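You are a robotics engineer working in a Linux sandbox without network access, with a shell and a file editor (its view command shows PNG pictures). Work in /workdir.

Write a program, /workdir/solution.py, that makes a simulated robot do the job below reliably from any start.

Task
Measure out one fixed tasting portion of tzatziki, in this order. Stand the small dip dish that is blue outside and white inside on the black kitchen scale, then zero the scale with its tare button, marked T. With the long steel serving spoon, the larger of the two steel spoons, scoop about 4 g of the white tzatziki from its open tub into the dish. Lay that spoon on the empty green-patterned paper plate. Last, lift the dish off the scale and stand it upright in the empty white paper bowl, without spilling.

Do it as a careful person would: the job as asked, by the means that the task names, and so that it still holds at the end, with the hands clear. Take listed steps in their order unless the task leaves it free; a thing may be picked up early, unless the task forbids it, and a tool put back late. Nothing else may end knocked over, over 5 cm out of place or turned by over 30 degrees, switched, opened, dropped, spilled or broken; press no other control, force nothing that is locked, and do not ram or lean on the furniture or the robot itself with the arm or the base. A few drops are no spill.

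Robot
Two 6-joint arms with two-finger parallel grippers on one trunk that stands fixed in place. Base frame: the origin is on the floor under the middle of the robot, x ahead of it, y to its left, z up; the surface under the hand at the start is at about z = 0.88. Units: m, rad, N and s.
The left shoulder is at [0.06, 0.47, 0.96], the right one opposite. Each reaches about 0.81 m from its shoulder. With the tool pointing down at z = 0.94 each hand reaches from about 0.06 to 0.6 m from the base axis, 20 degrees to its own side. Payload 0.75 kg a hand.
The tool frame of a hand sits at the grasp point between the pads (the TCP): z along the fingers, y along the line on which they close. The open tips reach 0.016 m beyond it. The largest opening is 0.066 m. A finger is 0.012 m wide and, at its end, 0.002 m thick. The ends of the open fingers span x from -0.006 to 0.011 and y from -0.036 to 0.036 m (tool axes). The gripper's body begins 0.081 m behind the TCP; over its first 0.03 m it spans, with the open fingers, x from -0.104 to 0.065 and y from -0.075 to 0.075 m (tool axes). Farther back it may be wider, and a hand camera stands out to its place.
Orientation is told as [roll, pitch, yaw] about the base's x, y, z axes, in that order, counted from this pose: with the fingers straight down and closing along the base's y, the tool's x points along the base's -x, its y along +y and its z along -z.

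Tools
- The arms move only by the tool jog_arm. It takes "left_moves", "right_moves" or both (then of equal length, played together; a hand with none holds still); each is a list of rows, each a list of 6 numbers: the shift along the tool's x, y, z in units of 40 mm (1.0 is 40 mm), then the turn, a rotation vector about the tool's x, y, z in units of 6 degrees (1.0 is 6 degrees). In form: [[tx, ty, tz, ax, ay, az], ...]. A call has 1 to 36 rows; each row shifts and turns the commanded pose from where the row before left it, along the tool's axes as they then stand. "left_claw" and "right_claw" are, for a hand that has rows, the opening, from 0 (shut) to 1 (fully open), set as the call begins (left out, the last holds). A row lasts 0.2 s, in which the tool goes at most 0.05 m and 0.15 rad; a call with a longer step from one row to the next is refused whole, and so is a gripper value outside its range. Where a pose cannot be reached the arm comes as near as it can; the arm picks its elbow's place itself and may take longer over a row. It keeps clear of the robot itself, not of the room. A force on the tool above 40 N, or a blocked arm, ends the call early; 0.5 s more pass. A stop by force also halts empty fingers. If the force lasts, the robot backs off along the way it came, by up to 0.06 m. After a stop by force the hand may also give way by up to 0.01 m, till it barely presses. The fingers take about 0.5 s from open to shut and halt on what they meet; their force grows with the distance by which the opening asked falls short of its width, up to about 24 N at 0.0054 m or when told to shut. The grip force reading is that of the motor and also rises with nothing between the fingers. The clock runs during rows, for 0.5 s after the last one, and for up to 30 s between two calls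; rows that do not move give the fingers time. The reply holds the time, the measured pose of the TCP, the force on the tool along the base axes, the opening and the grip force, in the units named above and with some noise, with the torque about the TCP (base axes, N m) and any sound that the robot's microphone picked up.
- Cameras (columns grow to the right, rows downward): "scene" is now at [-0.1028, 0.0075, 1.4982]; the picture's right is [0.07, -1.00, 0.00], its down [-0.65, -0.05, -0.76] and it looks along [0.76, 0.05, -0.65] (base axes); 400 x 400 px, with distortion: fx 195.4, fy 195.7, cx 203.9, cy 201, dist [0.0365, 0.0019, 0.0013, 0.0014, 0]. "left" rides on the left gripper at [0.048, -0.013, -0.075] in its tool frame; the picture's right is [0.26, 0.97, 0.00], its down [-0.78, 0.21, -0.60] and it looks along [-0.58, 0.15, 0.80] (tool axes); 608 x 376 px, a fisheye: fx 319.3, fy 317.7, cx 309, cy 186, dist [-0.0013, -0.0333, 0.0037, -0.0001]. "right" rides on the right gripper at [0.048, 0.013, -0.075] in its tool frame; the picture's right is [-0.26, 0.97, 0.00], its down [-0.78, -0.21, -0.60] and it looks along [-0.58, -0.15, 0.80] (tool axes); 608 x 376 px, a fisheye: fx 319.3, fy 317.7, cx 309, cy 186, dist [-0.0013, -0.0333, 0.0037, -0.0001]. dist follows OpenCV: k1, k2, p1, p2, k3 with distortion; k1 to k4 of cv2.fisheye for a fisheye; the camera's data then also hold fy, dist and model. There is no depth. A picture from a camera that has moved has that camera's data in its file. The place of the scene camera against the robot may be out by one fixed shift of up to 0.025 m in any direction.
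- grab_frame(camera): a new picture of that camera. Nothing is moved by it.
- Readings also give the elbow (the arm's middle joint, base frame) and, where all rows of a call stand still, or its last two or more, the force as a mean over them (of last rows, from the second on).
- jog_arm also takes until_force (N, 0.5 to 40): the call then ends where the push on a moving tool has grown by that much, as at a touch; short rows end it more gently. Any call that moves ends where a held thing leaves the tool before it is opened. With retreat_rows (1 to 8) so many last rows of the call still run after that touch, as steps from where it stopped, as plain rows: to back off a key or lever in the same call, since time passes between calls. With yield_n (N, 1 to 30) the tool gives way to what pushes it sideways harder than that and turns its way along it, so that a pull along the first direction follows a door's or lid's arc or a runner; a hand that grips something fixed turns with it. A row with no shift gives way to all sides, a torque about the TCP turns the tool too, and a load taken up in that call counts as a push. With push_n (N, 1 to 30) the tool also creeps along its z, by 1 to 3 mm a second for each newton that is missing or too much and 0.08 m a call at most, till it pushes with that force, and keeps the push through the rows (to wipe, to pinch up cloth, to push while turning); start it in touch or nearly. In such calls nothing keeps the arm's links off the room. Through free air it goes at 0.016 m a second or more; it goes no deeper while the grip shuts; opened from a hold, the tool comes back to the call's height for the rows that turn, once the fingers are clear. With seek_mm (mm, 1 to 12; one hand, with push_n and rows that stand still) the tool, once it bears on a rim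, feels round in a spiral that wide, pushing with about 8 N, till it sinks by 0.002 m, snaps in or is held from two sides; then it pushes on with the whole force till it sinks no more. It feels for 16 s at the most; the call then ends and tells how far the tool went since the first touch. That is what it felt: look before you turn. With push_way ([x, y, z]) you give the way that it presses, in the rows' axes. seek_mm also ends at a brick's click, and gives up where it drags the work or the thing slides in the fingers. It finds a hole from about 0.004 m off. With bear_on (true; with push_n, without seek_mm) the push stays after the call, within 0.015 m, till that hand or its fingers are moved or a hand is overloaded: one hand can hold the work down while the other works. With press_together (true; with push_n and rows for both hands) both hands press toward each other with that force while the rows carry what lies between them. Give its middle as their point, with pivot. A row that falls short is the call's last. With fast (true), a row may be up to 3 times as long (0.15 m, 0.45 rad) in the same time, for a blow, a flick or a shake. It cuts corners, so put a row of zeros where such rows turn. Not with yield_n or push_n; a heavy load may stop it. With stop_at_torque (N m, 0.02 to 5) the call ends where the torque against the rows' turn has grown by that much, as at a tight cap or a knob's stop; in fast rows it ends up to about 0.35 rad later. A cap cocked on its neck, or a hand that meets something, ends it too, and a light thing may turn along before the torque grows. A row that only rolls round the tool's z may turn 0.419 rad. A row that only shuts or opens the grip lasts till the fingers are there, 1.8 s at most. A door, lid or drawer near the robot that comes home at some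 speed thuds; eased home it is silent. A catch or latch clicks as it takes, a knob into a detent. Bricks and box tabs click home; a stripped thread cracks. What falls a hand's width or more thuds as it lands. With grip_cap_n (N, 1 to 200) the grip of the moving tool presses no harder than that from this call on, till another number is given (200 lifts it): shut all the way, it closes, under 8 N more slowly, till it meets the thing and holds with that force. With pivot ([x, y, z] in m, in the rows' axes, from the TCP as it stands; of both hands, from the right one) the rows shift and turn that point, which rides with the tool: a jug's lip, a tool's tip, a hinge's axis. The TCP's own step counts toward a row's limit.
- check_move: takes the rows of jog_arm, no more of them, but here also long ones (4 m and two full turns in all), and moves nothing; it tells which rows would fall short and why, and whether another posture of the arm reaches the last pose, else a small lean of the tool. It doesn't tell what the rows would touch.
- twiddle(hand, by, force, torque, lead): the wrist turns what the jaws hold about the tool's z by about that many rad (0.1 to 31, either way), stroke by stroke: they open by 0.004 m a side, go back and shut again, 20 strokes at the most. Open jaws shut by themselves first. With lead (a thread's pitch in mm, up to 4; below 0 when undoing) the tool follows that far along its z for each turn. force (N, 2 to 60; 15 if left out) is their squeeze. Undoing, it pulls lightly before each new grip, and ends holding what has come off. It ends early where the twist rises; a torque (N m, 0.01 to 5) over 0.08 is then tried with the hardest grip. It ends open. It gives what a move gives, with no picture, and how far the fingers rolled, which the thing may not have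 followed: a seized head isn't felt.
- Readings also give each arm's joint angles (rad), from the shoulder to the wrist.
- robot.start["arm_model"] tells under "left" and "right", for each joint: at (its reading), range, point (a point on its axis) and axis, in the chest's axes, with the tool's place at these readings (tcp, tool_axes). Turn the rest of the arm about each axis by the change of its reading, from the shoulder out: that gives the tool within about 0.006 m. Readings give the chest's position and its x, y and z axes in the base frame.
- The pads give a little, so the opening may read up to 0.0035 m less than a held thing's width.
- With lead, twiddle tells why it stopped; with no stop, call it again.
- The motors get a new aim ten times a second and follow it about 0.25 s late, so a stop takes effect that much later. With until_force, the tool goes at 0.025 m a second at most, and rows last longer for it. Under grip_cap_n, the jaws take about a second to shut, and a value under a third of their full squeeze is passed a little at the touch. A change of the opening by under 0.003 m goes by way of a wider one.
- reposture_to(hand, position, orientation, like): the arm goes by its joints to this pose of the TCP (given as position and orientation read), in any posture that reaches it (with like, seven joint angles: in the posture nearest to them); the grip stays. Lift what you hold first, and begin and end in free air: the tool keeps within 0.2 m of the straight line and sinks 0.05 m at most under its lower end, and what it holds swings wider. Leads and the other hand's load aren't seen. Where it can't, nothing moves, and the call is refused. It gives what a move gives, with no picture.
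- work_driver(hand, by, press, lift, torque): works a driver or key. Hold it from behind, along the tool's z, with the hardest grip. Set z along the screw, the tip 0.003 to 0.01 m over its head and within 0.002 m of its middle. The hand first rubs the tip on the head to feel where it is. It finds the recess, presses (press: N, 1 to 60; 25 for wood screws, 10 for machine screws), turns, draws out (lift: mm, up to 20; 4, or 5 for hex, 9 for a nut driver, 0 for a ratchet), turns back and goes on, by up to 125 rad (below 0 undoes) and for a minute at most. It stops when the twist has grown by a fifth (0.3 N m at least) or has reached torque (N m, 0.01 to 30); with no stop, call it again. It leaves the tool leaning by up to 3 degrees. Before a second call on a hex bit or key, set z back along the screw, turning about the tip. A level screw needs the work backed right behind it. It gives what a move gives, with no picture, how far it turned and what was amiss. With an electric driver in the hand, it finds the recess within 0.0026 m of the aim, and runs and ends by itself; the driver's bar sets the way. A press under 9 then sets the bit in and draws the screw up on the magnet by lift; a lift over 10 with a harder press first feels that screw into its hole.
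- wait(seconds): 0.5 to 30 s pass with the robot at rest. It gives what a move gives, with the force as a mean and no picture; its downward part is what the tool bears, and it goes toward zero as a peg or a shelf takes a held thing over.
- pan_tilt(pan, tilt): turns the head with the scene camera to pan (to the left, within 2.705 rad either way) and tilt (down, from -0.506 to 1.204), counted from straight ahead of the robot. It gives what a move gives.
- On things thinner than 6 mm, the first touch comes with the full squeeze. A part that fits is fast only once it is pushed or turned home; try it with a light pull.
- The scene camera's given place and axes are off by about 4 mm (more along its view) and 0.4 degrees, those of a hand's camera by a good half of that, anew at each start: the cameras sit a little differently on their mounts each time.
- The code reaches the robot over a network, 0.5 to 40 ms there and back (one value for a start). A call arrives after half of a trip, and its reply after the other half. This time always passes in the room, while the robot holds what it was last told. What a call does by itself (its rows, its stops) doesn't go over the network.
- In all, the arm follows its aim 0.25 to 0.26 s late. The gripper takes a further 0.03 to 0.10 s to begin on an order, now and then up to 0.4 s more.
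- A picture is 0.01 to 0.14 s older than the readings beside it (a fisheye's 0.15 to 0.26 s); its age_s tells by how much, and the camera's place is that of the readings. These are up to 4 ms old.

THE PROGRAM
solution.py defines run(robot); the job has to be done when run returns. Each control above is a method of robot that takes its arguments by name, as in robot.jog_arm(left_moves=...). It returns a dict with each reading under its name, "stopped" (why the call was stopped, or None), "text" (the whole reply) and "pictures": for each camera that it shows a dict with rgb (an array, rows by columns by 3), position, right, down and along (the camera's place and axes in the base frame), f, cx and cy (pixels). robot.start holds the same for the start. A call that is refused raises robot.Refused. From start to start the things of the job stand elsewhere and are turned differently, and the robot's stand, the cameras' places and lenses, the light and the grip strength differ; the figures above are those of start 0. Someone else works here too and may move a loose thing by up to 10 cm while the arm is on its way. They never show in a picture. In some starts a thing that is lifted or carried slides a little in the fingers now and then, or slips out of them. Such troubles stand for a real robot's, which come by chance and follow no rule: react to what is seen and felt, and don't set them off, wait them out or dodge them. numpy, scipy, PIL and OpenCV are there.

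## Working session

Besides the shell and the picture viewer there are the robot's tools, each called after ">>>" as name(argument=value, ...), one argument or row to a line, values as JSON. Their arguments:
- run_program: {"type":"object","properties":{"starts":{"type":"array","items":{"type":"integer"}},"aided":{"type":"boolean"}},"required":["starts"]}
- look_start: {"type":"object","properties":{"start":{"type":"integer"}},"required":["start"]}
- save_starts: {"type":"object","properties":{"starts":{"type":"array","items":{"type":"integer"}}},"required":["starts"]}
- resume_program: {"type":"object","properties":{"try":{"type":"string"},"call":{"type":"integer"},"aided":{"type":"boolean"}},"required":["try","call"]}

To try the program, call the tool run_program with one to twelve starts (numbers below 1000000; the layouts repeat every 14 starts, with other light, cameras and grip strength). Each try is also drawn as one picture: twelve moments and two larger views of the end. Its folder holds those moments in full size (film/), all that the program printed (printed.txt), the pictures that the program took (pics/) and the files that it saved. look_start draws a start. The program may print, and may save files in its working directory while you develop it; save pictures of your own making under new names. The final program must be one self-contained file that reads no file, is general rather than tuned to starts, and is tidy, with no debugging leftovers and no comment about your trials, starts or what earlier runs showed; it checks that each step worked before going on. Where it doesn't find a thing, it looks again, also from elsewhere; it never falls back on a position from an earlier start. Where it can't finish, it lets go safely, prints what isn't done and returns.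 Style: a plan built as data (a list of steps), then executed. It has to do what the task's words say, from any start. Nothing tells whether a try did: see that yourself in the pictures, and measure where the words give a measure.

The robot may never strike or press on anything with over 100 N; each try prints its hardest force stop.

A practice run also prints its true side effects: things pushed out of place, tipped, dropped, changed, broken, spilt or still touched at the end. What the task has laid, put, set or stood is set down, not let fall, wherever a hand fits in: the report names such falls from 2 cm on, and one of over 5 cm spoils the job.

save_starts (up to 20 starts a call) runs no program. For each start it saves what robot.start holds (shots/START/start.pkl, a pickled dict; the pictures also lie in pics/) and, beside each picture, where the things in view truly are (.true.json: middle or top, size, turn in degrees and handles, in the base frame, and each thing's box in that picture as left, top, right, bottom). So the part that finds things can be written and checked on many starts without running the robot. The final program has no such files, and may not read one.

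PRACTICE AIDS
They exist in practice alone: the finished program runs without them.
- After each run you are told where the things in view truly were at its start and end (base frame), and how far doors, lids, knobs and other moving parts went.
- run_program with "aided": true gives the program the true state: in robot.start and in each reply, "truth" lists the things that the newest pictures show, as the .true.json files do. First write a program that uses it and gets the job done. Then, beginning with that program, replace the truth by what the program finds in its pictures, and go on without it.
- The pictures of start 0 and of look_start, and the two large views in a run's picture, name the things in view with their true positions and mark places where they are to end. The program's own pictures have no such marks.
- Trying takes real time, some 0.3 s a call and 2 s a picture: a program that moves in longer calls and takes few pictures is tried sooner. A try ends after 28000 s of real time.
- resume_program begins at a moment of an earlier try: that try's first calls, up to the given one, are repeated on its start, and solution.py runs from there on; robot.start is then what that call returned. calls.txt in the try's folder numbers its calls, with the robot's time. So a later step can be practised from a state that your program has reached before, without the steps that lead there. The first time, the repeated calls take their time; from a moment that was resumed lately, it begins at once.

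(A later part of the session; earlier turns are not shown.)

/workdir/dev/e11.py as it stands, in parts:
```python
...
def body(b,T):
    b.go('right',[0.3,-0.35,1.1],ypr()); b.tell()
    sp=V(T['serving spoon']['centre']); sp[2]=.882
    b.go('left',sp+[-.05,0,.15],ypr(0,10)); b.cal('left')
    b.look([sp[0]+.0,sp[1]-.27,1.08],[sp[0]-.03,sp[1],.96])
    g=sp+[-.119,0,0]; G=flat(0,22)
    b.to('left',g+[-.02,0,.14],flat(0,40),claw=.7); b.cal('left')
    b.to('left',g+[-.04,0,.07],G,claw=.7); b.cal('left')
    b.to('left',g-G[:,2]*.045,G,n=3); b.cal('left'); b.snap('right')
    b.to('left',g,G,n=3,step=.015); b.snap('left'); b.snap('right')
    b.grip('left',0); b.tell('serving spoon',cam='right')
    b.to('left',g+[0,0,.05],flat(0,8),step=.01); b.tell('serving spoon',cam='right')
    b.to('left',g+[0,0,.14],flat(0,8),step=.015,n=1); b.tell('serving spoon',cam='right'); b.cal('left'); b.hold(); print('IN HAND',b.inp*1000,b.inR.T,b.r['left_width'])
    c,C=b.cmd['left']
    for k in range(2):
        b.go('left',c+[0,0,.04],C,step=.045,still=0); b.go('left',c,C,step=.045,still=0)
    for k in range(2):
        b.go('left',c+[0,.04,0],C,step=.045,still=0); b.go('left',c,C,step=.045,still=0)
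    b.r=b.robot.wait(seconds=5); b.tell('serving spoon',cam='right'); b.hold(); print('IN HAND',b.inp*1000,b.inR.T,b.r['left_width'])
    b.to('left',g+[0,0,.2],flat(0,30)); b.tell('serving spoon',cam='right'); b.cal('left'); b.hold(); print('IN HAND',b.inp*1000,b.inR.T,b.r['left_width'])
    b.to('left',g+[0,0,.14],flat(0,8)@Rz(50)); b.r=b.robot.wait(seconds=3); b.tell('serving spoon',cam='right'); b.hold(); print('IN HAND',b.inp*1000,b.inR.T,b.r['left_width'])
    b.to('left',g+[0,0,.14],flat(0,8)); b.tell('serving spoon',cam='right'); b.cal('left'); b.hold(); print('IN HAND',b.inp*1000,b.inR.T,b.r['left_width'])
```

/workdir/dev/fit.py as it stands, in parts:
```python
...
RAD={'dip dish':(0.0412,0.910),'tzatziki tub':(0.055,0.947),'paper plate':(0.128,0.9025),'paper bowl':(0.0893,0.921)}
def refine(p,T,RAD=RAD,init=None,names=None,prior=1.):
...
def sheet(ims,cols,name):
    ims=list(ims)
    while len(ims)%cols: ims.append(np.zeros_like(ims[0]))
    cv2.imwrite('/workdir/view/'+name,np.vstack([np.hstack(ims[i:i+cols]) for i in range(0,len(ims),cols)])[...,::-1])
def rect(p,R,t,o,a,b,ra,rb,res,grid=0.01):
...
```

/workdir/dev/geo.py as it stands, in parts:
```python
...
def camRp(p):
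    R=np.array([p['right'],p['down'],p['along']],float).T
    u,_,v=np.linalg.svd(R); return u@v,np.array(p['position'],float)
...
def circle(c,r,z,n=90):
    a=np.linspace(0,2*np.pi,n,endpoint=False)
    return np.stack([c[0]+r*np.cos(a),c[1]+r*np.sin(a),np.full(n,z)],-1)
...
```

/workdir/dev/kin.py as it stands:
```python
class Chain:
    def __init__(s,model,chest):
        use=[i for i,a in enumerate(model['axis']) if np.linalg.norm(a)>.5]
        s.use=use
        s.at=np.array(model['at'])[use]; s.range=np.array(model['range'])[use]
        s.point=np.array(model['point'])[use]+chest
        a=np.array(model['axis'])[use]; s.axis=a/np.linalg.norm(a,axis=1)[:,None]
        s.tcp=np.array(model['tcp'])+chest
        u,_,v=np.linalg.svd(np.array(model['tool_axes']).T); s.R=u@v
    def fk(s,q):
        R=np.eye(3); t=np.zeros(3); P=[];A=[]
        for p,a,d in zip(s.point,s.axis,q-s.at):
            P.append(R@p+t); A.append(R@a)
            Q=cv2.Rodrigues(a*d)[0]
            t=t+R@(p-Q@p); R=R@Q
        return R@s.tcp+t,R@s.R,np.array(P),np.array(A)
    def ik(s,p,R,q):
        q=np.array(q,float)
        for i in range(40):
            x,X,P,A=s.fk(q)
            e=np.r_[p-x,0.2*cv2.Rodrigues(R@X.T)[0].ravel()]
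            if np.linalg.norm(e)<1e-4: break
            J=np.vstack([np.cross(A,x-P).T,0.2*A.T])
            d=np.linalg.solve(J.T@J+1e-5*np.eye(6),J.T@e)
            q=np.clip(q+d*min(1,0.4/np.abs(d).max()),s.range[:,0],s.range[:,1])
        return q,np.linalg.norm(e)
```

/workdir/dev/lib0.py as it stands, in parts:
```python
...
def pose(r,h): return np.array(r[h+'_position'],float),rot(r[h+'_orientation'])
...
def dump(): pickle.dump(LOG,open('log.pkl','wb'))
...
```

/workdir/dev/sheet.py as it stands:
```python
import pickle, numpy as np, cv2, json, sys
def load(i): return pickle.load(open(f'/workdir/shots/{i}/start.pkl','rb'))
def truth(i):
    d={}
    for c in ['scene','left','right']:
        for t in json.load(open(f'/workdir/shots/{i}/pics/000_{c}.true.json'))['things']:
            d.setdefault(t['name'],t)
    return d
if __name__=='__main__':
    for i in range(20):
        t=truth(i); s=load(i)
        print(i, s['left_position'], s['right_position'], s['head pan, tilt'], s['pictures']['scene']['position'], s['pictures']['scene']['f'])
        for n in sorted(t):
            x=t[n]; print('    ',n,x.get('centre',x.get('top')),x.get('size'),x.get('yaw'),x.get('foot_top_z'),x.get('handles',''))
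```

```bash
cd /workdir; cat > dev/t2.py <<'EOF'
import sys; sys.path.insert(0,'/workdir/dev')
from fit import *
exec(open('/workdir/dev/lib0.py').read()); exec(open('/workdir/dev/kin.py').read())
np.set_printoptions(precision=1,suppress=True,linewidth=200)
RAD['paper bowl']=(0.0893,0.917); RAD['dip dish']=(0.0415,0.909); RAD['tzatziki tub']=(0.055,0.946)
from sheet import load
out=pickle.load(open('/workdir/dev/t1.pkl','rb'))
items={}
for run,i,h,d,T,b in out:
    b=refine(d['pictures'][h],T,init=b[1])
    if b is None or b[0]<100 or np.abs(b[1][3:]).max()>.03 or b[3][3:].max()>.002: continue
    items.setdefault((run,h),[]).append((d,b))
L=pickle.load(open('/workdir/runs/017_start0/log.pkl','rb')); T={t['name']:t for t in L[0]['truth']}
for d in L[1:5]:
    if 'left' in d['pictures']:
        b=refine(d['pictures']['left'],T); items[(0,'left')].append((d,b))
res={}
for (run,h),it in items.items():
    res[run,h]=[]
    for d,b in it:
        p=d['pictures'][h]; R_,t_=camRp(p); tp,TR=pose(d,h); R,t=b[-2:]
        res[run,h].append(dict(q=np.array(d[h+'_joint angles'])[[0,1,3,4,5,6]],E=R@R_.T,tcp=t+R@R_.T@(tp-t_),tp=tp,TR=TR,cmd=d['cmd'][h],sd=b[3],cam=t_,F=d[h+'_wrist_force']))
pickle.dump(res,open('/workdir/dev/t2.pkl','wb'))
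EOF
python3 dev/t2.py
cat > dev/t3.py <<'EOF'
import sys; sys.path.insert(0,'/workdir/dev')
from fit import *
exec(open('/workdir/dev/lib0.py').read()); exec(open('/workdir/dev/kin.py').read())
np.set_printoptions(precision=1,suppress=True,linewidth=200)
from sheet import load
res=pickle.load(open('/workdir/dev/t2.pkl','rb'))
def skew(v): return np.array([[0,-v[2],v[1]],[v[2],0,-v[0]],[-v[1],v[0],0]])
for (run,h),it in res.items():
    s=load(run); c=Chain(s['arm_model'][h],np.array(s['chest position']))
    print('==',run,h,len(it))
    for model in ('J','J+mount','base','base+mount','J+base','J+grav','J+grav+mount','J+grav+back+mount','tool','J+tool'):
        rows=[];y=[]
        for m in it:
            x,X,P,A=c.fk(m['q']); J=np.vstack([A.T,np.cross(A,x-P).T]); B=[];pr=[]
            if 'J' in model: B.append(J); pr+=[.05]*6
            if 'mount' in model: B.append(np.block([[X,np.zeros((3,3))],[-skew(x-m['cam'])@X,X]])); pr+=[.004]*3+[.002]*3
            if 'tool' in model: B.append(np.block([[X,np.zeros((3,3))],[np.zeros((3,3)),X]])); pr+=[.05]*3+[.01]*3
            if 'base' in model: B.append(np.eye(6)); pr+=[.05]*3+[.01]*3
            if 'grav' in model:
                ms=[(P[2]*.5+P[1]*.5,1,2),(P[4]*.5+P[2]*.5,1,3),(x*.5+P[4]*.5,1,6)]
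                tau=np.array([sum(A[j]@np.cross(p-P[j],[0,0,-w]) for p,w,n in ms if j<n) for j in range(6)])
                B.append(J*tau); pr+=[.1,.1,.1,.5,.5,.5]
            if 'back' in model:
                qc,_=c.ik(*m['cmd'],m['q']); B.append(J*(qc-m['q'])); pr+=[1]*6
            rows.append(np.hstack(B)); y.append(np.r_[Rot.from_matrix(m['E']).as_rotvec(),m['tcp']-m['tp']])
        w=np.tile([1/.003]*3+[1/.001]*3,len(it)); M=np.vstack(rows); y=np.concatenate(y)
        k=np.linalg.lstsq(np.vstack([M*w[:,None],np.diag(1/np.array(pr))]),np.r_[y*w,np.zeros(len(pr))],rcond=None)[0]
        e=(y-M@k).reshape(-1,6)
        print('  %-18s rot rms %.2f pos rms %.1f'%(model,np.degrees(np.sqrt((e[:,:3]**2).sum(1).mean())),1000*np.sqrt((e[:,3:]**2).sum(1).mean())), np.degrees(k[:6]) if 'J' in model else '', k[6:12]*10 if 'grav' in model else '')
EOF
python3 dev/t3.py
```

```text
== 0 right 8
  J                  rot rms 0.64 pos rms 3.6 [-0.3  0.4 -0.6 -1.   1.2 -1.3] 
  J+mount            rot rms 0.57 pos rms 2.8 [-0.3 -0.3 -0.2 -1.1  1.2 -1.2] 
  base               rot rms 0.76 pos rms 3.4  
  base+mount         rot rms 0.73 pos rms 3.3  
  J+base             rot rms 0.55 pos rms 2.1 [ 0.7 -1.  -0.8 -1.6  2.1 -0.8] 
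  J+grav             rot rms 0.62 pos rms 2.6 [-0.3  1.7 -0.1 -1.   1.2 -1.3] [-0.  -0.3 -0.2  0.2 -3.2 -0. ]
  J+grav+mount       rot rms 0.57 pos rms 2.2 [-0.4  0.8  0.3 -1.   0.9 -1.3] [ 0.   0.1 -0.  -0.   0.   0. ]
  J+grav+back+mount  rot rms 0.50 pos rms 1.8 [-0.4  1.5  1.8 -0.8  0.9 -1.2] [ 0.   0.1 -0.  -0.   0.   0. ]
  tool               rot rms 0.89 pos rms 4.9  
  J+tool             rot rms 0.57 pos rms 2.7 [-0.3 -0.5 -0.3 -1.1  1.3 -0.6] 
== 0 left 14
  J                  rot rms 1.17 pos rms 5.3 [-1.2  1.2 -1.2  0.9  2.5 -1.6] 
  J+mount            rot rms 1.11 pos rms 4.1 [-0.9  0.7 -0.5  1.   2.1 -1.3] 
  base               rot rms 1.83 pos rms 5.6  
  base+mount         rot rms 1.61 pos rms 4.1  
  J+base             rot rms 1.09 pos rms 3.5 [ 0.2  0.7 -0.1  0.9  1.9 -1.1] 
  J+grav             rot rms 0.97 pos rms 5.4 [-1.2 -0.2  0.9  0.9  2.5 -1.6] [-0.   0.3 -0.8 -1.   1.1  0.2]
  J+grav+mount       rot rms 0.91 pos rms 4.1 [-0.8 -0.7  2.8  1.   2.1 -1.3] [-0.  0.  0. -0.  0.  0.]
  J+grav+back+mount  rot rms 0.86 pos rms 4.0 [-0.8 -1.2  3.5  1.   2.1 -1.3] [-0.   0.1  0.  -0.   0.   0. ]
  tool               rot rms 1.98 pos rms 5.8  
  J+tool             rot rms 1.11 pos rms 4.1 [-0.8  0.7 -0.4  1.   2.1 -0.7] 
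== 1 right 10
  J                  rot rms 1.81 pos rms 3.9 [ 0.4  0.4 -0.1 -2.8  1.  -1.9] 
  J+mount            rot rms 1.79 pos rms 3.5 [ 0.4 -0.2  0.4 -2.8  0.8 -1.9] 
  base               rot rms 1.95 pos rms 4.7  
  base+mount         rot rms 1.91 pos rms 4.4  
  J+base             rot rms 1.80 pos rms 3.2 [ 1.3 -0.5  1.7 -2.8  0.7 -1.8] 
  J+grav             rot rms 1.82 pos rms 3.6 [ 0.4  0.7 -2.1 -2.8  1.1 -1.9] [-0.  -0.1  0.8 -0.  -0.2 -0. ]
  J+grav+mount       rot rms 1.79 pos rms 3.4 [ 0.4 -0.2 -2.2 -2.7  0.9 -1.9] [ 0.1  0.1 -0.  -0.   0.   0. ]
  J+grav+back+mount  rot rms 1.73 pos rms 3.2 [ 0.2 -0.1 -2.5 -2.6  1.2 -1.9] [ 0.1  0.  -0.  -0.   0.   0. ]
  tool               rot rms 2.45 pos rms 6.6  
  J+tool             rot rms 1.79 pos rms 3.5 [ 0.4 -0.3  0.4 -2.7  0.8 -1. ] 
== 1 left 12
  J                  rot rms 1.54 pos rms 6.8 [-1.1  0.3 -0.1  1.6  0.8 -2. ] 
  J+mount            rot rms 1.17 pos rms 6.4 [-0.5  0.6  0.2  1.1  0.  -1.3] 
  base               rot rms 1.29 pos rms 7.6  
  base+mount         rot rms 1.25 pos rms 6.8  
  J+base             rot rms 1.16 pos rms 5.8 [-1.7 -0.4  1.4  2.2 -0.7  0.4] 
  J+grav             rot rms 1.51 pos rms 6.9 [-1.1 -0.1 -0.1  1.6  0.9 -2. ] [0.  0.1 0.  1.5 0.1 0.1]
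  J+grav+mount       rot rms 1.13 pos rms 6.4 [-0.5  0.6 -0.9  1.1  0.  -1.3] [ 0.1  0.2 -0.  -0.   0.1 -0.1]
  J+grav+back+mount  rot rms 1.03 pos rms 5.9 [-0.3  0.3  1.4  1.1 -0.3 -1.2] [ 0.1  0.1 -0.  -0.   0.1 -0.1]
  tool               rot rms 1.50 pos rms 6.9  
  J+tool             rot rms 1.16 pos rms 6.4 [-0.5  0.6  0.2  1.1 -0.  -0.6] 
== 2 right 8
  J                  rot rms 1.63 pos rms 3.5 [-1.   0.5 -0.8  0.2  2.4 -1.8] 
  J+mount            rot rms 1.52 pos rms 3.2 [-0.9 -0.2 -0.2  0.2  1.8 -1.7] 
  base               rot rms 1.73 pos rms 4.2  
  base+mount         rot rms 1.61 pos rms 4.2  
  J+base             rot rms 1.61 pos rms 3.2 [-0.2  0.  -0.2 -0.4  2.4 -3.3] 
  J+grav             rot rms 1.62 pos rms 3.4 [-1.   1.   0.5  0.3  2.3 -1.8] [ 0.  -0.1 -0.5  3.   0.9 -0. ]
  J+grav+mount       rot rms 1.51 pos rms 3.1 [-0.9  0.1  0.4  0.3  1.9 -1.8] [ 0.1  0.1 -0.  -0.   0.   0. ]
  J+grav+back+mount  rot rms 1.44 pos rms 2.5 [-1.2  0.  -0.6  0.5  1.8 -2. ] [ 0.1  0.1 -0.  -0.   0.   0. ]
  tool               rot rms 1.71 pos rms 5.8  
  J+tool             rot rms 1.51 pos rms 3.2 [-0.8 -0.3 -0.1  0.2  1.7 -0.8] 
== 2 left 10
  J                  rot rms 1.56 pos rms 7.0 [-1.4  0.3 -1.1  3.3  2.3  3.2] 
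  J+mount            rot rms 1.28 pos rms 6.1 [-0.9  0.4 -0.5  2.8  1.4  3.7] 
  base               rot rms 1.89 pos rms 7.5  
  base+mount         rot rms 1.64 pos rms 6.8  
  J+base             rot rms 1.26 pos rms 5.0 [-1.8 -0.7  1.4  3.4  0.3  5.1] 
  J+grav             rot rms 1.42 pos rms 6.9 [-1.3 -0.4  4.6  3.2  1.9  3.2] [-0.   0.1 -2.2  1.7  5.6  0.1]
  J+grav+mount       rot rms 1.20 pos rms 6.1 [-0.8  0.1  4.6  2.9  1.   3.7] [ 0.   0.1 -0.  -0.   0.  -0.1]
  J+grav+back+mount  rot rms 1.03 pos rms 5.4 [-0.8  0.1  3.3  2.9  0.6  3.7] [ 0.   0.1 -0.  -0.   0.  -0.1]
  tool               rot rms 2.49 pos rms 7.2  
  J+tool             rot rms 1.27 pos rms 6.2 [-0.8  0.5 -0.4  2.8  1.3  1.9] 
```

```bash
cd /workdir; cat > dev/t4.py <<'EOF'
import sys; sys.path.insert(0,'/workdir/dev')
from fit import *
exec(open('/workdir/dev/lib0.py').read()); exec(open('/workdir/dev/kin.py').read())
np.set_printoptions(precision=1,suppress=True,linewidth=200,formatter={'float':lambda v:'%6.1f'%v})
from sheet import load
res=pickle.load(open('/workdir/dev/t2.pkl','rb'))
for (run,h),it in res.items():
    s=load(run); c=Chain(s['arm_model'][h],np.array(s['chest position']))
    print('==',run,h,len(it))
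    for m in it:
        x,X,P,A=c.fk(m['q']); J=np.vstack([A.T,np.cross(A,x-P).T])
        rv=Rot.from_matrix(m['E']).as_rotvec(); y=np.r_[rv,m['tcp']-m['tp']]
        qc,_=c.ik(*m['cmd'],m['q'])
        print('q',np.degrees(m['q']).round().astype(int),'dq',np.degrees(np.linalg.solve(J,y)),'lag',np.degrees(qc-m['q']),'rot',np.degrees(rv),'d',y[3:]*1000)
EOF
python3 dev/t4.py
```

```text
== 0 right 8
q [62 21 63  0 96 62] dq [  -0.6    0.2   -0.8   -0.8    1.4   -1.4] lag [  -0.1    0.4   -0.2    0.2   -0.1   -0.1] rot [  -1.1   -0.4    0.8] d [   5.4   -5.4    2.5]
q [61 18 83  0 80 61] dq [  -0.8    0.9   -1.6   -0.3    2.0   -1.8] lag [  -0.5   -1.9    0.3    0.3    0.1   -0.6] rot [  -1.3    0.5    1.0] d [   6.6   -3.3    1.2]
q [56 20 80  0 81 11] dq [  -0.1    0.5   -0.8   -1.3    1.5   -0.7] lag [  -0.2   -0.9   -0.5    0.2    0.3   -0.5] rot [  -1.7   -0.4    0.8] d [   3.3   -4.0    0.2]
q [ 62  21  76   0  83 -28] dq [  -0.6   -0.4    0.3   -0.5    0.7   -1.8] lag [  -0.0    0.5   -0.2    0.2    0.1   -0.2] rot [  -0.8   -0.2    1.2] d [   4.3   -6.4    1.4]
q [ 31  16  74   0  93 -14] dq [   0.7    0.6   -0.9   -2.0    1.5    0.1] lag [   0.0   -1.5   -0.1   -0.3   -0.0    0.0] rot [  -2.4    0.0    0.6] d [  -0.4   -2.1    0.1]
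q [ 30 -32 135   3  61  24] dq [  -1.0    1.6   -0.6   -0.4    0.4   -2.5] lag [   8.8   18.2  -33.8   -3.5   31.9   15.0] rot [  -1.6    0.6    1.5] d [   4.6   -3.5   -3.7]
q [ 19  -7 109  11  81  10] dq [  -0.5    1.1   -0.3   -0.8    0.5   -2.1] lag [   7.3   16.8  -33.4   -1.8   31.1   17.7] rot [  -0.9    0.6    1.8] d [   2.7   -5.0   -4.8]
q [ 67   1 104  -9  61  65] dq [  -0.6    0.3   -0.6   -0.7    0.9   -1.8] lag [  -4.3   20.0  -41.6    9.2   35.6   -2.9] rot [  -1.3   -0.7    1.2] d [   5.7   -3.0    0.8]
== 0 left 14
q [ 53  13  65   1 102  53] dq [  -1.4    0.9   -1.1    0.9    2.5   -1.9] lag [   0.3    1.1   -1.2   -0.5    0.5    0.2] rot [   1.3    2.1   -0.7] d [   3.4    7.6   -1.0]
q [53 13 84  0 83 53] dq [  -1.4    0.7   -0.7    0.9    2.3   -1.9] lag [   0.1    0.2    0.5   -0.4   -0.3    0.1] rot [   1.3    2.0   -0.4] d [   3.2    8.2   -1.1]
q [51 14 84 15 94 50] dq [  -1.3    0.4   -0.3    0.4    2.2   -1.6] lag [  -0.3    1.0   -0.6    0.2    0.4   -0.2] rot [   0.8    1.7   -0.7] d [   3.0    8.2    0.9]
q [ 22  16  97  33  60 -83] dq [  -0.6    1.3   -2.0    0.7    2.4   -0.1] lag [   0.1   -0.3   -0.4   -0.5    0.1    0.5] rot [  -0.6    1.6   -0.4] d [   3.0   -0.8    1.2]
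q [ 30  -2 121  34  51 -80] dq [  -1.0    1.6   -2.2    0.5    2.9   -0.4] lag [   0.6   -0.8    0.1   -0.4   -0.4    1.2] rot [  -0.1    1.9   -0.5] d [   4.7   -0.5    1.8]
q [48 11 78  0 81  3] dq [  -0.7    1.3   -1.6    0.4    2.6   -0.8] lag [   0.5    0.6   -0.6   -0.4    0.2    0.5] rot [   1.5    1.7   -0.1] d [   2.4    4.0   -2.1]
q [42 25 56  1 88 -3] dq [  -0.8    1.6   -2.3    0.6    2.8   -1.0] lag [  -0.1    0.4   -0.1   -0.2   -0.2   -0.1] rot [   1.1    1.8   -0.3] d [   2.8    4.6   -2.3]
q [ 42  49  17   1 110  -3] dq [  -1.1   32.0  -61.2    0.9   35.0   -1.9] lag [   0.6   -1.2    8.2   -0.8   -3.0    0.3] rot [   3.4    4.6   -1.7] d [   6.7    5.0  -10.3]
q [ 42  49  18   1 109  -3] dq [  -1.0   25.9  -50.0    0.8   28.3   -2.0] lag [   1.0    3.6    6.9   -1.3    5.5    0.6] rot [   2.4    3.4   -1.6] d [   8.6    2.8   -4.3]
q [ 40  -4 123  18  14 -21] dq [  -0.8    1.1   -1.7   -1.7    2.7    1.8] lag [   1.3   16.9  -32.3  -15.7   32.9   15.9] rot [   1.2    1.8    0.4] d [   4.8    1.9   -3.3]
q [ 58 -17 111  -5  67  58] dq [  -2.0    0.7   -0.5    1.4    2.0   -2.6] lag [  -5.0   31.2  -47.3    4.6   34.9   -5.4] rot [   1.7    1.7   -0.1] d [   4.2    7.5   -3.6]
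q [57 10 85 -8 81 58] dq [  -1.4    0.6   -0.8    1.1    2.4   -2.0] lag [  -0.3   -1.3    0.5   -0.3   -0.4   -0.1] rot [   1.6    2.1   -0.1] d [   3.0    8.2   -1.3]
q [ 89   2 111 -54  76  19] dq [  -1.7    0.5   -0.7    0.7    1.5   -2.1] lag [   0.2   -1.1    0.6   -0.2   -0.5   -0.3] rot [   2.4    0.2    1.8] d [  10.2    7.4   -0.2]
q [ 98  13 121 -71  79  46] dq [  -1.9   -0.7    0.3    0.2    1.2   -2.4] lag [   0.1    0.7    0.6    0.1   -0.1    0.3] rot [   2.1   -0.7    2.0] d [  12.8    9.6    5.0]
== 1 right 10
q [ 65  27  53   0 100  65] dq [  -0.0    1.1   -1.8   -2.1    2.3   -2.3] lag [   0.1    0.0    0.4    0.2   -0.0   -0.1] rot [  -2.4   -1.2    1.8] d [   6.3   -4.9   -0.3]
q [64 22 77  0 83 64] dq [  -0.4    1.2   -1.8   -1.5    2.5   -2.8] lag [  -0.2   -1.7    0.4    0.2   -0.1   -0.2] rot [  -2.4   -0.4    2.7] d [   6.9   -4.5   -0.1]
q [59 24 78  0 77 59] dq [   0.5    1.2   -1.7   -3.0    2.5   -1.7] lag [  -0.5    0.2    1.0    0.0   -0.5   -0.5] rot [  -3.1   -1.5    2.8] d [   4.8   -3.9   -0.8]
q [59 24 74  0 84 14] dq [   2.7   -1.8    3.5   -7.0   -2.8    1.7] lag [  -0.2   -1.1   -0.2   -0.1   -0.0   -0.6] rot [  -2.7   -6.5    1.9] d [  -1.2   -5.7   -4.1]
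q [ 65  26  68   0  86 -24] dq [   0.2    0.7   -0.9   -2.9    2.3   -2.0] lag [   0.1    0.7   -0.3    0.1   -0.2   -0.3] rot [  -3.0   -1.8    2.4] d [   5.8   -7.0   -0.9]
q [ 34   7  85   1  89 -11] dq [  -0.6    1.1   -0.5   -1.5    1.2   -3.0] lag [   0.2   -1.0   -0.3   -0.5   -0.1    0.4] rot [  -2.2    0.8    2.4] d [   4.3   -8.1   -5.3]
q [ 31 -10 115  10  47 -19] dq [   1.4    0.6   -0.1   -3.7    0.9   -0.2] lag [   0.1   -1.0    0.2   -0.5   -0.4    0.5] rot [  -3.9   -0.7    2.6] d [  -2.6   -1.5   -6.4]
q [ 43 -34 128   0  77  41] dq [  -2.2    0.2    0.8   -1.4   -0.3   -6.0] lag [   3.1   13.0  -20.1    0.3   16.6    5.5] rot [  -2.3   -1.1    3.8] d [   7.5  -10.7   -5.5]
q [53  8 86 -4 67 11] dq [   0.7    0.7   -0.4   -3.0    1.3   -1.3] lag [  -0.8   14.4  -24.8    1.7   19.7    0.7] rot [  -3.5   -1.7    2.1] d [   2.4   -4.1   -4.5]
q [69 11 82 -5 78 67] dq [  -0.0    0.5   -0.5   -2.3    1.5   -2.5] lag [  -3.4   16.1  -29.3    5.0   21.7   -1.1] rot [  -2.5   -1.8    2.5] d [   6.7   -5.2   -1.2]
== 1 left 12
q [ 59   7  73   0 100  59] dq [  -0.8   -0.4    0.8    1.6    0.2   -1.5] lag [  -0.1    1.0   -0.6    0.2    0.1   -0.1] rot [  -0.3    1.6   -0.9] d [  -1.9    3.3   -1.0]
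q [59  7 92  0 81 59] dq [  -0.7   -0.4    0.7    1.5    0.3   -1.4] lag [  -0.2    0.9    0.4    0.2   -0.3   -0.1] rot [  -0.3    1.5   -0.4] d [  -2.4    3.3   -1.0]
q [ 73   5 111 -34  59  89] dq [  -0.9   -1.2    1.9    1.5   -0.9   -1.9] lag [  -0.1   -0.5    0.1    0.2   -0.1   -0.3] rot [   0.4    1.5   -0.5] d [  -1.7    9.4   -3.9]
q [ 25   8 107  34  56 -82] dq [  -0.8    0.1   -0.6    0.0    1.1    0.3] lag [   0.0   -0.3    0.1   -0.5    0.5    0.4] rot [  -0.1    0.6    0.5] d [   2.8    3.8    2.5]
q [ 36 -10 129  34  48 -74] dq [  -1.5    0.0   -0.8   -0.1    2.1    0.0] lag [   0.6   -1.1    0.2   -0.8    0.1    1.0] rot [   0.2    1.1    0.4] d [   3.4    5.2    3.2]
q [54  5 86 -1 78  9] dq [  -0.6    0.3   -0.2    1.1    1.0   -1.0] lag [   0.1    0.8   -0.6   -0.0    0.5    0.1] rot [   0.3    1.4   -0.3] d [  -0.9    2.2   -1.5]
q [46 17 69  0 84  1] dq [  -2.1    4.3   -7.2    2.5    6.1   -4.5] lag [  -0.1    1.6   -1.5   -0.0    0.3   -0.2] rot [   1.2    3.4   -2.5] d [  12.0    0.1    2.1]
q [ 46  50  16   0 112   1] dq [  -0.8   17.2  -34.8    1.0   19.6   -1.8] lag [  -0.3   -2.8    7.2   -0.3   -3.4   -0.5] rot [   0.8    2.0   -1.5] d [   3.5    2.6    3.5]
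q [ 46  51  15   0 113   1] dq [  -0.8   30.2  -60.1    1.3   32.5   -1.9] lag [  -0.4    1.0   10.0    0.0    1.7   -0.6] rot [   1.1    2.6   -1.6] d [   4.7    1.2   -0.2]
q [ 47  -5 122  -4  19   5] dq [  -2.0    0.3   -0.2    6.7    0.7   -7.8] lag [  -0.2   11.8  -23.8    2.8   26.4   -3.2] rot [   0.3    1.0   -0.4] d [   5.6    6.4   -3.1]
q [ 61   7  91 -11  37  11] dq [  -4.5    1.8   -2.5   10.8    1.5  -12.1] lag [  -3.2   21.4  -34.6    9.2   27.9   -8.3] rot [   0.8    2.9   -2.1] d [  20.6    5.3   -5.6]
q [ 65 -15 108  -6  72  65] dq [  -0.7   -0.5    0.8    1.5    0.1   -1.4] lag [  -6.3   22.3  -34.9    5.7   27.2   -6.9] rot [   0.0    1.3   -0.6] d [  -2.9    3.6   -2.8]
== 2 right 8
q [66 19 66  0 95 65] dq [  -2.0    1.5   -3.2    1.9    4.5   -2.8] lag [  -0.1   -0.1    0.1    0.2   -0.1    0.2] rot [  -1.8    2.9    0.9] d [   7.3   -7.2    4.6]
q [64 15 86  0 80 64] dq [  -0.5    0.1   -0.6   -0.1    2.5   -1.6] lag [  -0.3   -1.4    0.4    0.2   -0.6   -0.1] rot [  -1.9    0.8    1.1] d [   1.2   -7.3    2.3]
q [59 17 84  0 80 14] dq [  -2.3    0.2   -0.2    2.5    1.7   -4.0] lag [  -0.0   -1.1   -0.4    0.3    0.1   -0.0] rot [  -0.2    3.0    1.2] d [   5.3   -9.0   -0.6]
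q [ 66  19  80  -1  81 -24] dq [   0.8   -0.3    0.6   -2.9    0.7    1.3] lag [  -0.1    0.4   -0.5    0.5    0.2   -0.6] rot [  -2.1   -2.2   -0.1] d [   1.5   -6.2   -1.0]
q [ 28   1  92   0  88 -17] dq [  -1.3    0.9   -0.6    0.5    2.0   -2.0] lag [  -0.2   -0.9   -0.6   -0.1    0.2   -0.2] rot [  -0.6    2.2    0.7] d [   0.2   -7.1   -2.1]
q [ 22 -15 119  15  49 -31] dq [  -0.0    0.6   -0.9   -0.9    2.3   -0.7] lag [  -0.1   -0.7    0.1   -0.1    0.0    0.2] rot [  -1.6    1.3    1.4] d [  -2.6   -1.9   -1.9]
q [ 37 -29 112   0  95  37] dq [  -1.2    0.8   -0.7   -0.1    2.1   -2.0] lag [   0.2    1.2    0.3   -0.1    0.2    0.2] rot [  -1.5    1.6    0.8] d [   0.3   -6.0    0.5]
q [66 19 66 -1 95 66] dq [  -1.1    0.8   -1.9    0.6    3.4   -1.8] lag [  -0.7   -0.2    0.5    1.4    0.0   -0.5] rot [  -2.0    1.5    0.7] d [   3.8   -7.1    3.2]
== 2 left 10
q [ 62  17  59   0 103  62] dq [  -1.4    0.5   -1.8    3.2    2.4    3.2] lag [   0.5    0.8   -0.7   -0.3    0.4    0.2] rot [  -0.5    3.3    3.7] d [  -1.9    2.3    5.1]
q [62 17 80  0 84 62] dq [  -1.3   -0.0   -0.9    3.1    2.0    3.3] lag [   0.3   -0.7    0.4   -0.2   -0.2    0.0] rot [  -0.5    3.3    4.9] d [  -2.7    2.4    4.8]
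q [ 74  14 100 -32  63  89] dq [  -0.8   -0.6    0.2    3.3    1.4    3.0] lag [   0.4   -0.9    0.4   -0.3   -0.2    0.2] rot [  -1.5    2.8    5.5] d [  -3.7    8.6   -1.4]
q [ 43  -4 122  31  45 -66] dq [  -1.8   -0.4   -0.6    2.4    2.5    4.1] lag [   0.7   -1.0    0.5   -0.5   -0.5    0.7] rot [  -1.2    4.8    5.3] d [   1.8    2.8    7.1]
q [57 14 74 -2 83 12] dq [  -1.3    0.2   -1.2    3.2    2.2    3.4] lag [   0.4   -0.1    0.5   -0.4   -0.4    0.4] rot [  -1.0    3.8    4.5] d [  -2.6    2.8    3.4]
q [42 23 60  1 87 -3] dq [  -1.2    0.0   -0.6    3.2    1.6    3.5] lag [   0.4    0.6   -0.9   -0.4    0.3   -0.0] rot [  -2.1    3.3    4.3] d [  -3.1    2.4    2.3]
q [ 42  49  18   1 110  -3] dq [  -0.9   28.6  -57.7    2.5   32.8    3.7] lag [   0.7   -1.3    7.1   -0.8   -2.5    0.1] rot [   0.8    4.3    3.2] d [   2.7   -1.4    6.6]
q [ 42  49  18   1 110  -3] dq [  -1.1   27.5  -55.4    2.8   31.3    3.4] lag [   1.0    3.7    7.2   -1.3    4.9    0.3] rot [   0.4    4.3    3.0] d [   3.5   -1.0    6.0]
q [ 65  10  87 -18  37  20] dq [  -4.2    1.7   -5.7   12.8    6.2   -6.4] lag [  -4.8   33.3  -57.2   14.8   40.0  -14.3] rot [  -0.5    8.3    3.3] d [  19.0    6.7    5.1]
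q [ 71 -11 104  -9  71  72] dq [  -1.3   -0.1   -0.9    3.3    2.1    3.0] lag [  -8.6   28.0  -45.3    8.7   33.2  -10.4] rot [  -0.8    4.0    4.6] d [  -3.7    3.6    2.9]
```

```bash
cd /workdir; cat > /tmp/f.py <<'EOF'
import sys; sys.path.insert(0,'/workdir/dev')
from fit import *
exec(open('/workdir/dev/lib0.py').read())
from sheet import load
ims=[];acc={}
for h in('left','right'):
  for i in range(20):
    s=load(i); p=s['pictures'][h]; R,t=camRp(p); tp,TR=pose(s,h)
    if i<3: print(h,np.round(TR.T@(t-tp),4),p['f'],p['cx'],p['cy'],s[h+'_width'])
    im=rect(p,R,t,tp+TR[:,0]*.0095,TR[:,1],TR[:,2],(-.06,.06),(-.03,.03),.0002,grid=0)
    acc.setdefault(h,[]).append(np.clip(im.astype(float)*1.6,0,255))
    if i<7:
        im=rect(p,R,t,tp+TR[:,0]*.0095,TR[:,1],TR[:,2],(-.06,.06),(-.03,.03),.0002,grid=.01)
        ims.append(np.clip(im.astype(float)*1.6,0,255).astype(np.uint8))
  ims+= [np.median(acc[h],0).astype(np.uint8),np.mean(acc[h],0).astype(np.uint8)]
sheet(ims,3,'a.png')
EOF
python3 /tmp/f.py
```

```text
left [ 0.0481 -0.0129 -0.0756] 319.3 309.0 186.0 0.066
left [ 0.0482 -0.0132 -0.0756] 319.3 309.0 186.0 0.0661
left [ 0.0476 -0.0118 -0.076 ] 319.3 309.0 186.0 0.066
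right [ 0.0485  0.0137 -0.0751] 319.3 309.0 186.0 0.066
right [ 0.0482  0.0138 -0.0749] 319.3 309.0 186.0 0.0661
right [ 0.0465  0.0114 -0.0749] 319.3 309.0 186.0 0.066
```

View /workdir/view/a.png

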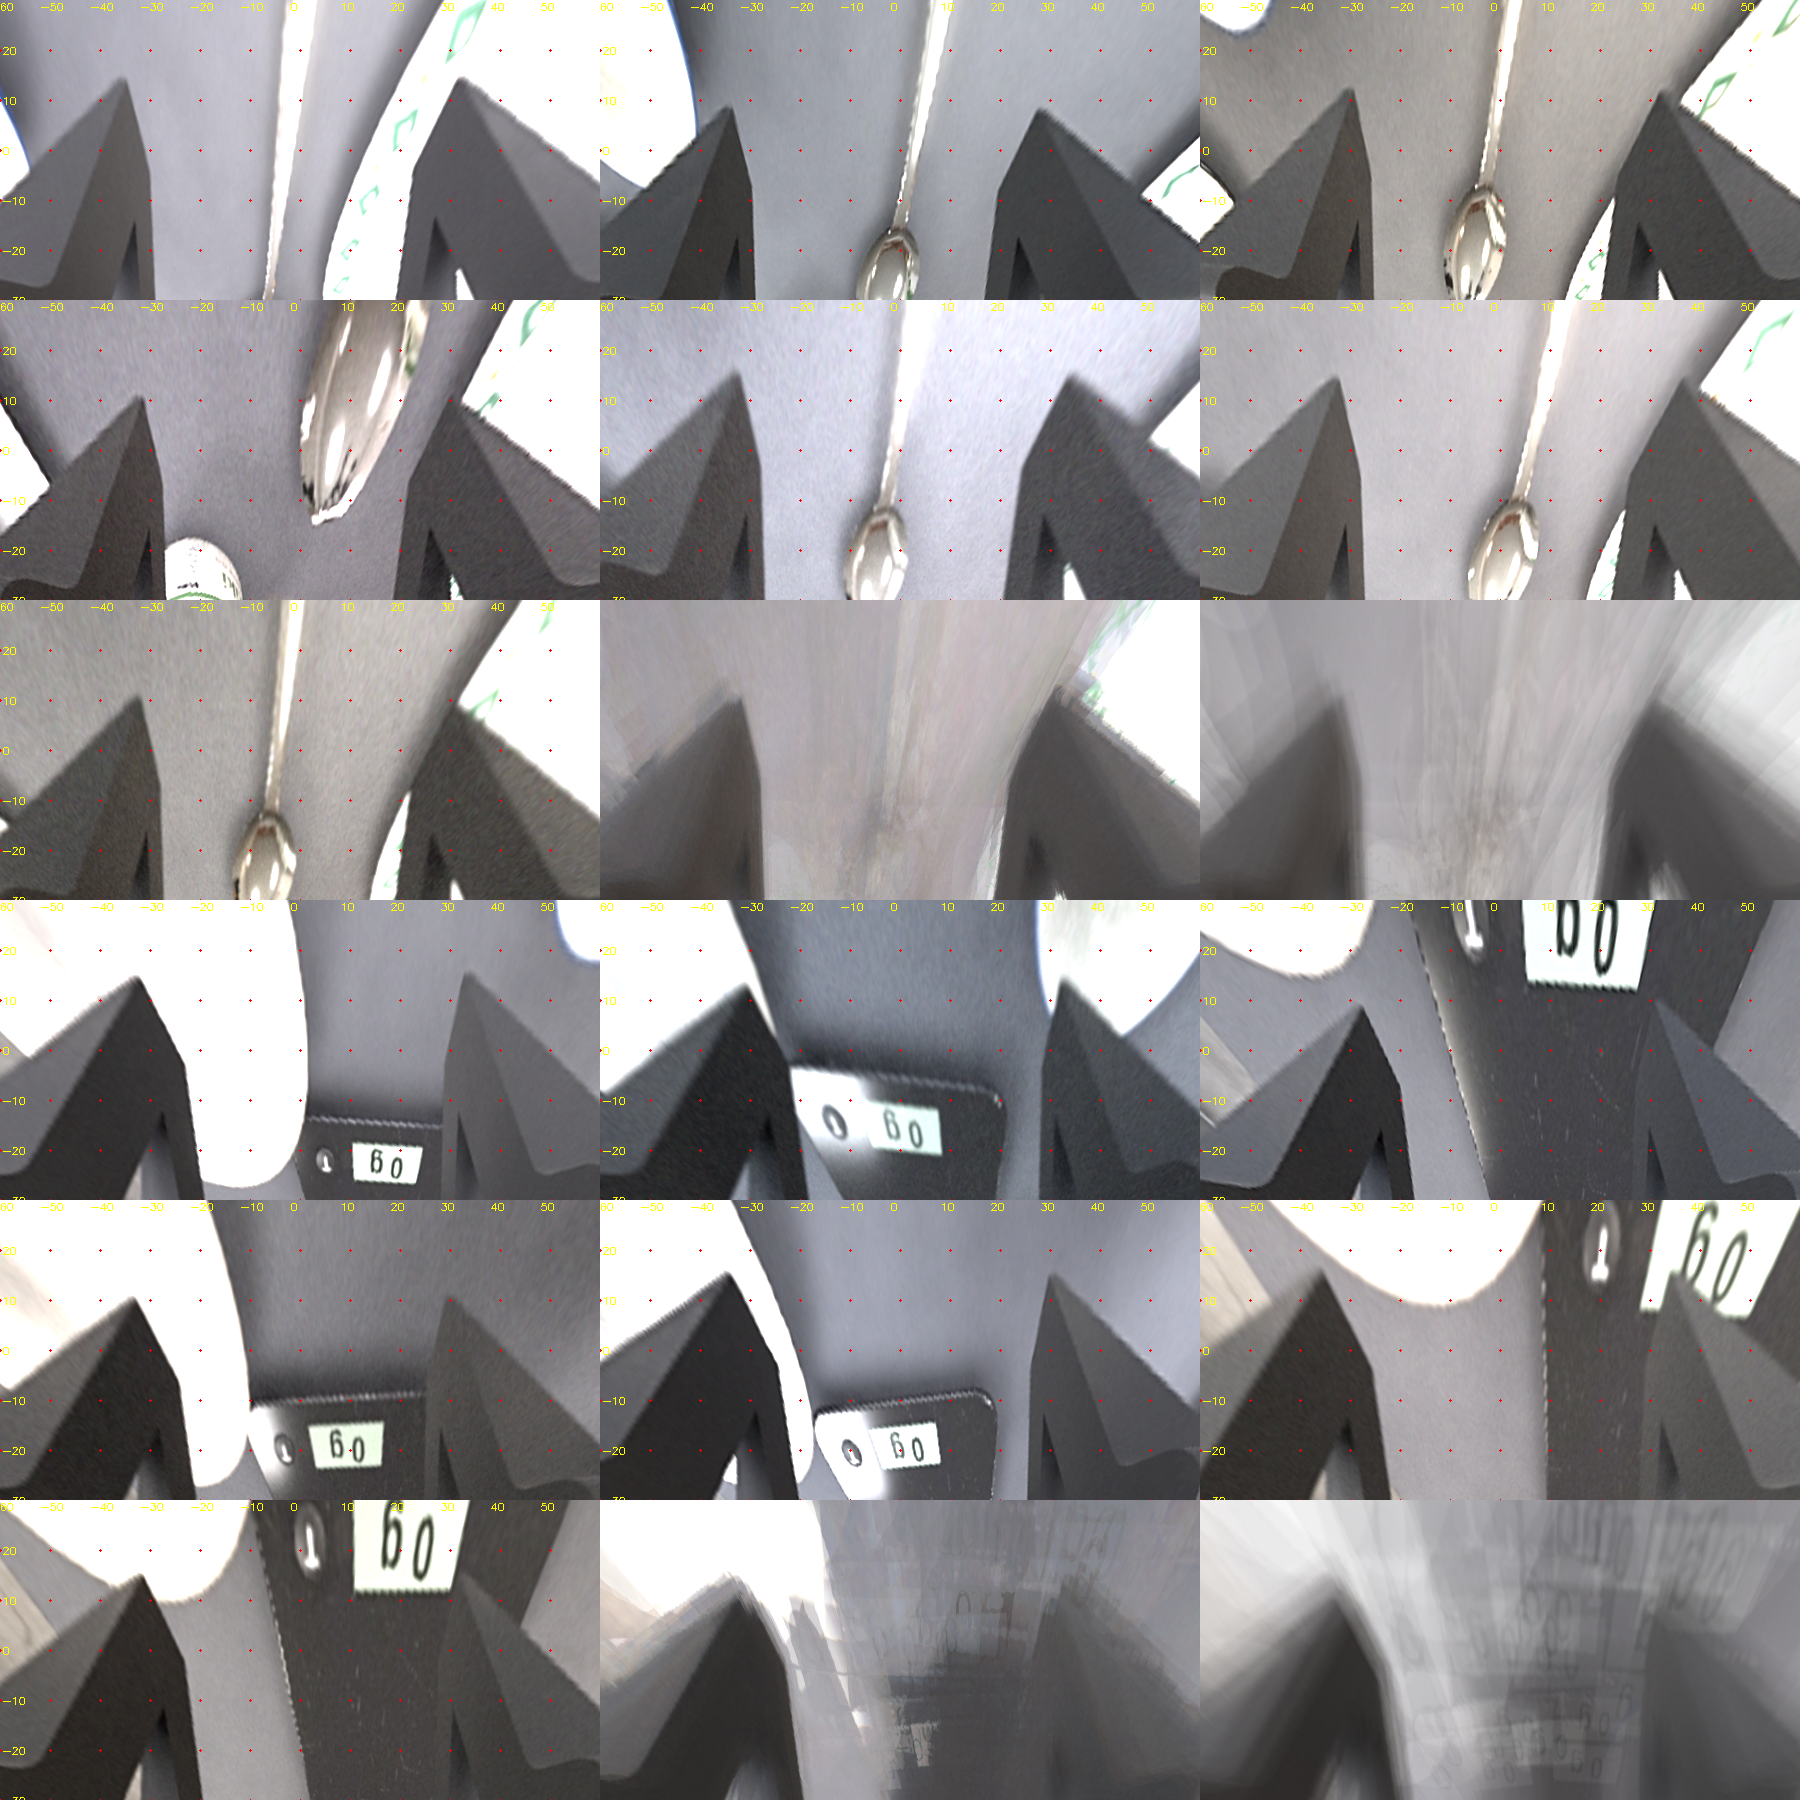

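```bash
cd /workdir; cat > /tmp/f2.py <<'EOF'
import sys; sys.path.insert(0,'/workdir/dev')
from fit import *
exec(open('/workdir/dev/lib0.py').read())
L=pickle.load(open('/workdir/runs/015_start0/log.pkl','rb'))
M=pickle.load(open('/workdir/runs/003_start0/log.pkl','rb'))
ims=[]
for d in (M[17],L[19]):
    im=d['pictures']['left']['rgb']; print(d['left_width'])
    im=(255*(im/255.)**.55).astype(np.uint8)
    im=cv2.resize(im,None,fx=2.5,fy=2.5,interpolation=cv2.INTER_CUBIC)
    for x in range(0,608,40):
        for y in range(0,376,40):
            cv2.circle(im,(int(x*2.5+1),int(y*2.5+1)),2,(255,0,0),-1)
            if y==0: cv2.putText(im,str(x),(int(x*2.5)+3,14),0,.5,(255,0,0),1)
            if x==0: cv2.putText(im,str(y),(3,int(y*2.5)+14),0,.5,(255,0,0),1)
    ims.append(im)
sheet(ims,1,'a.png')
EOF
python3 /tmp/f2.py
```

```text
0.066
0.0
```

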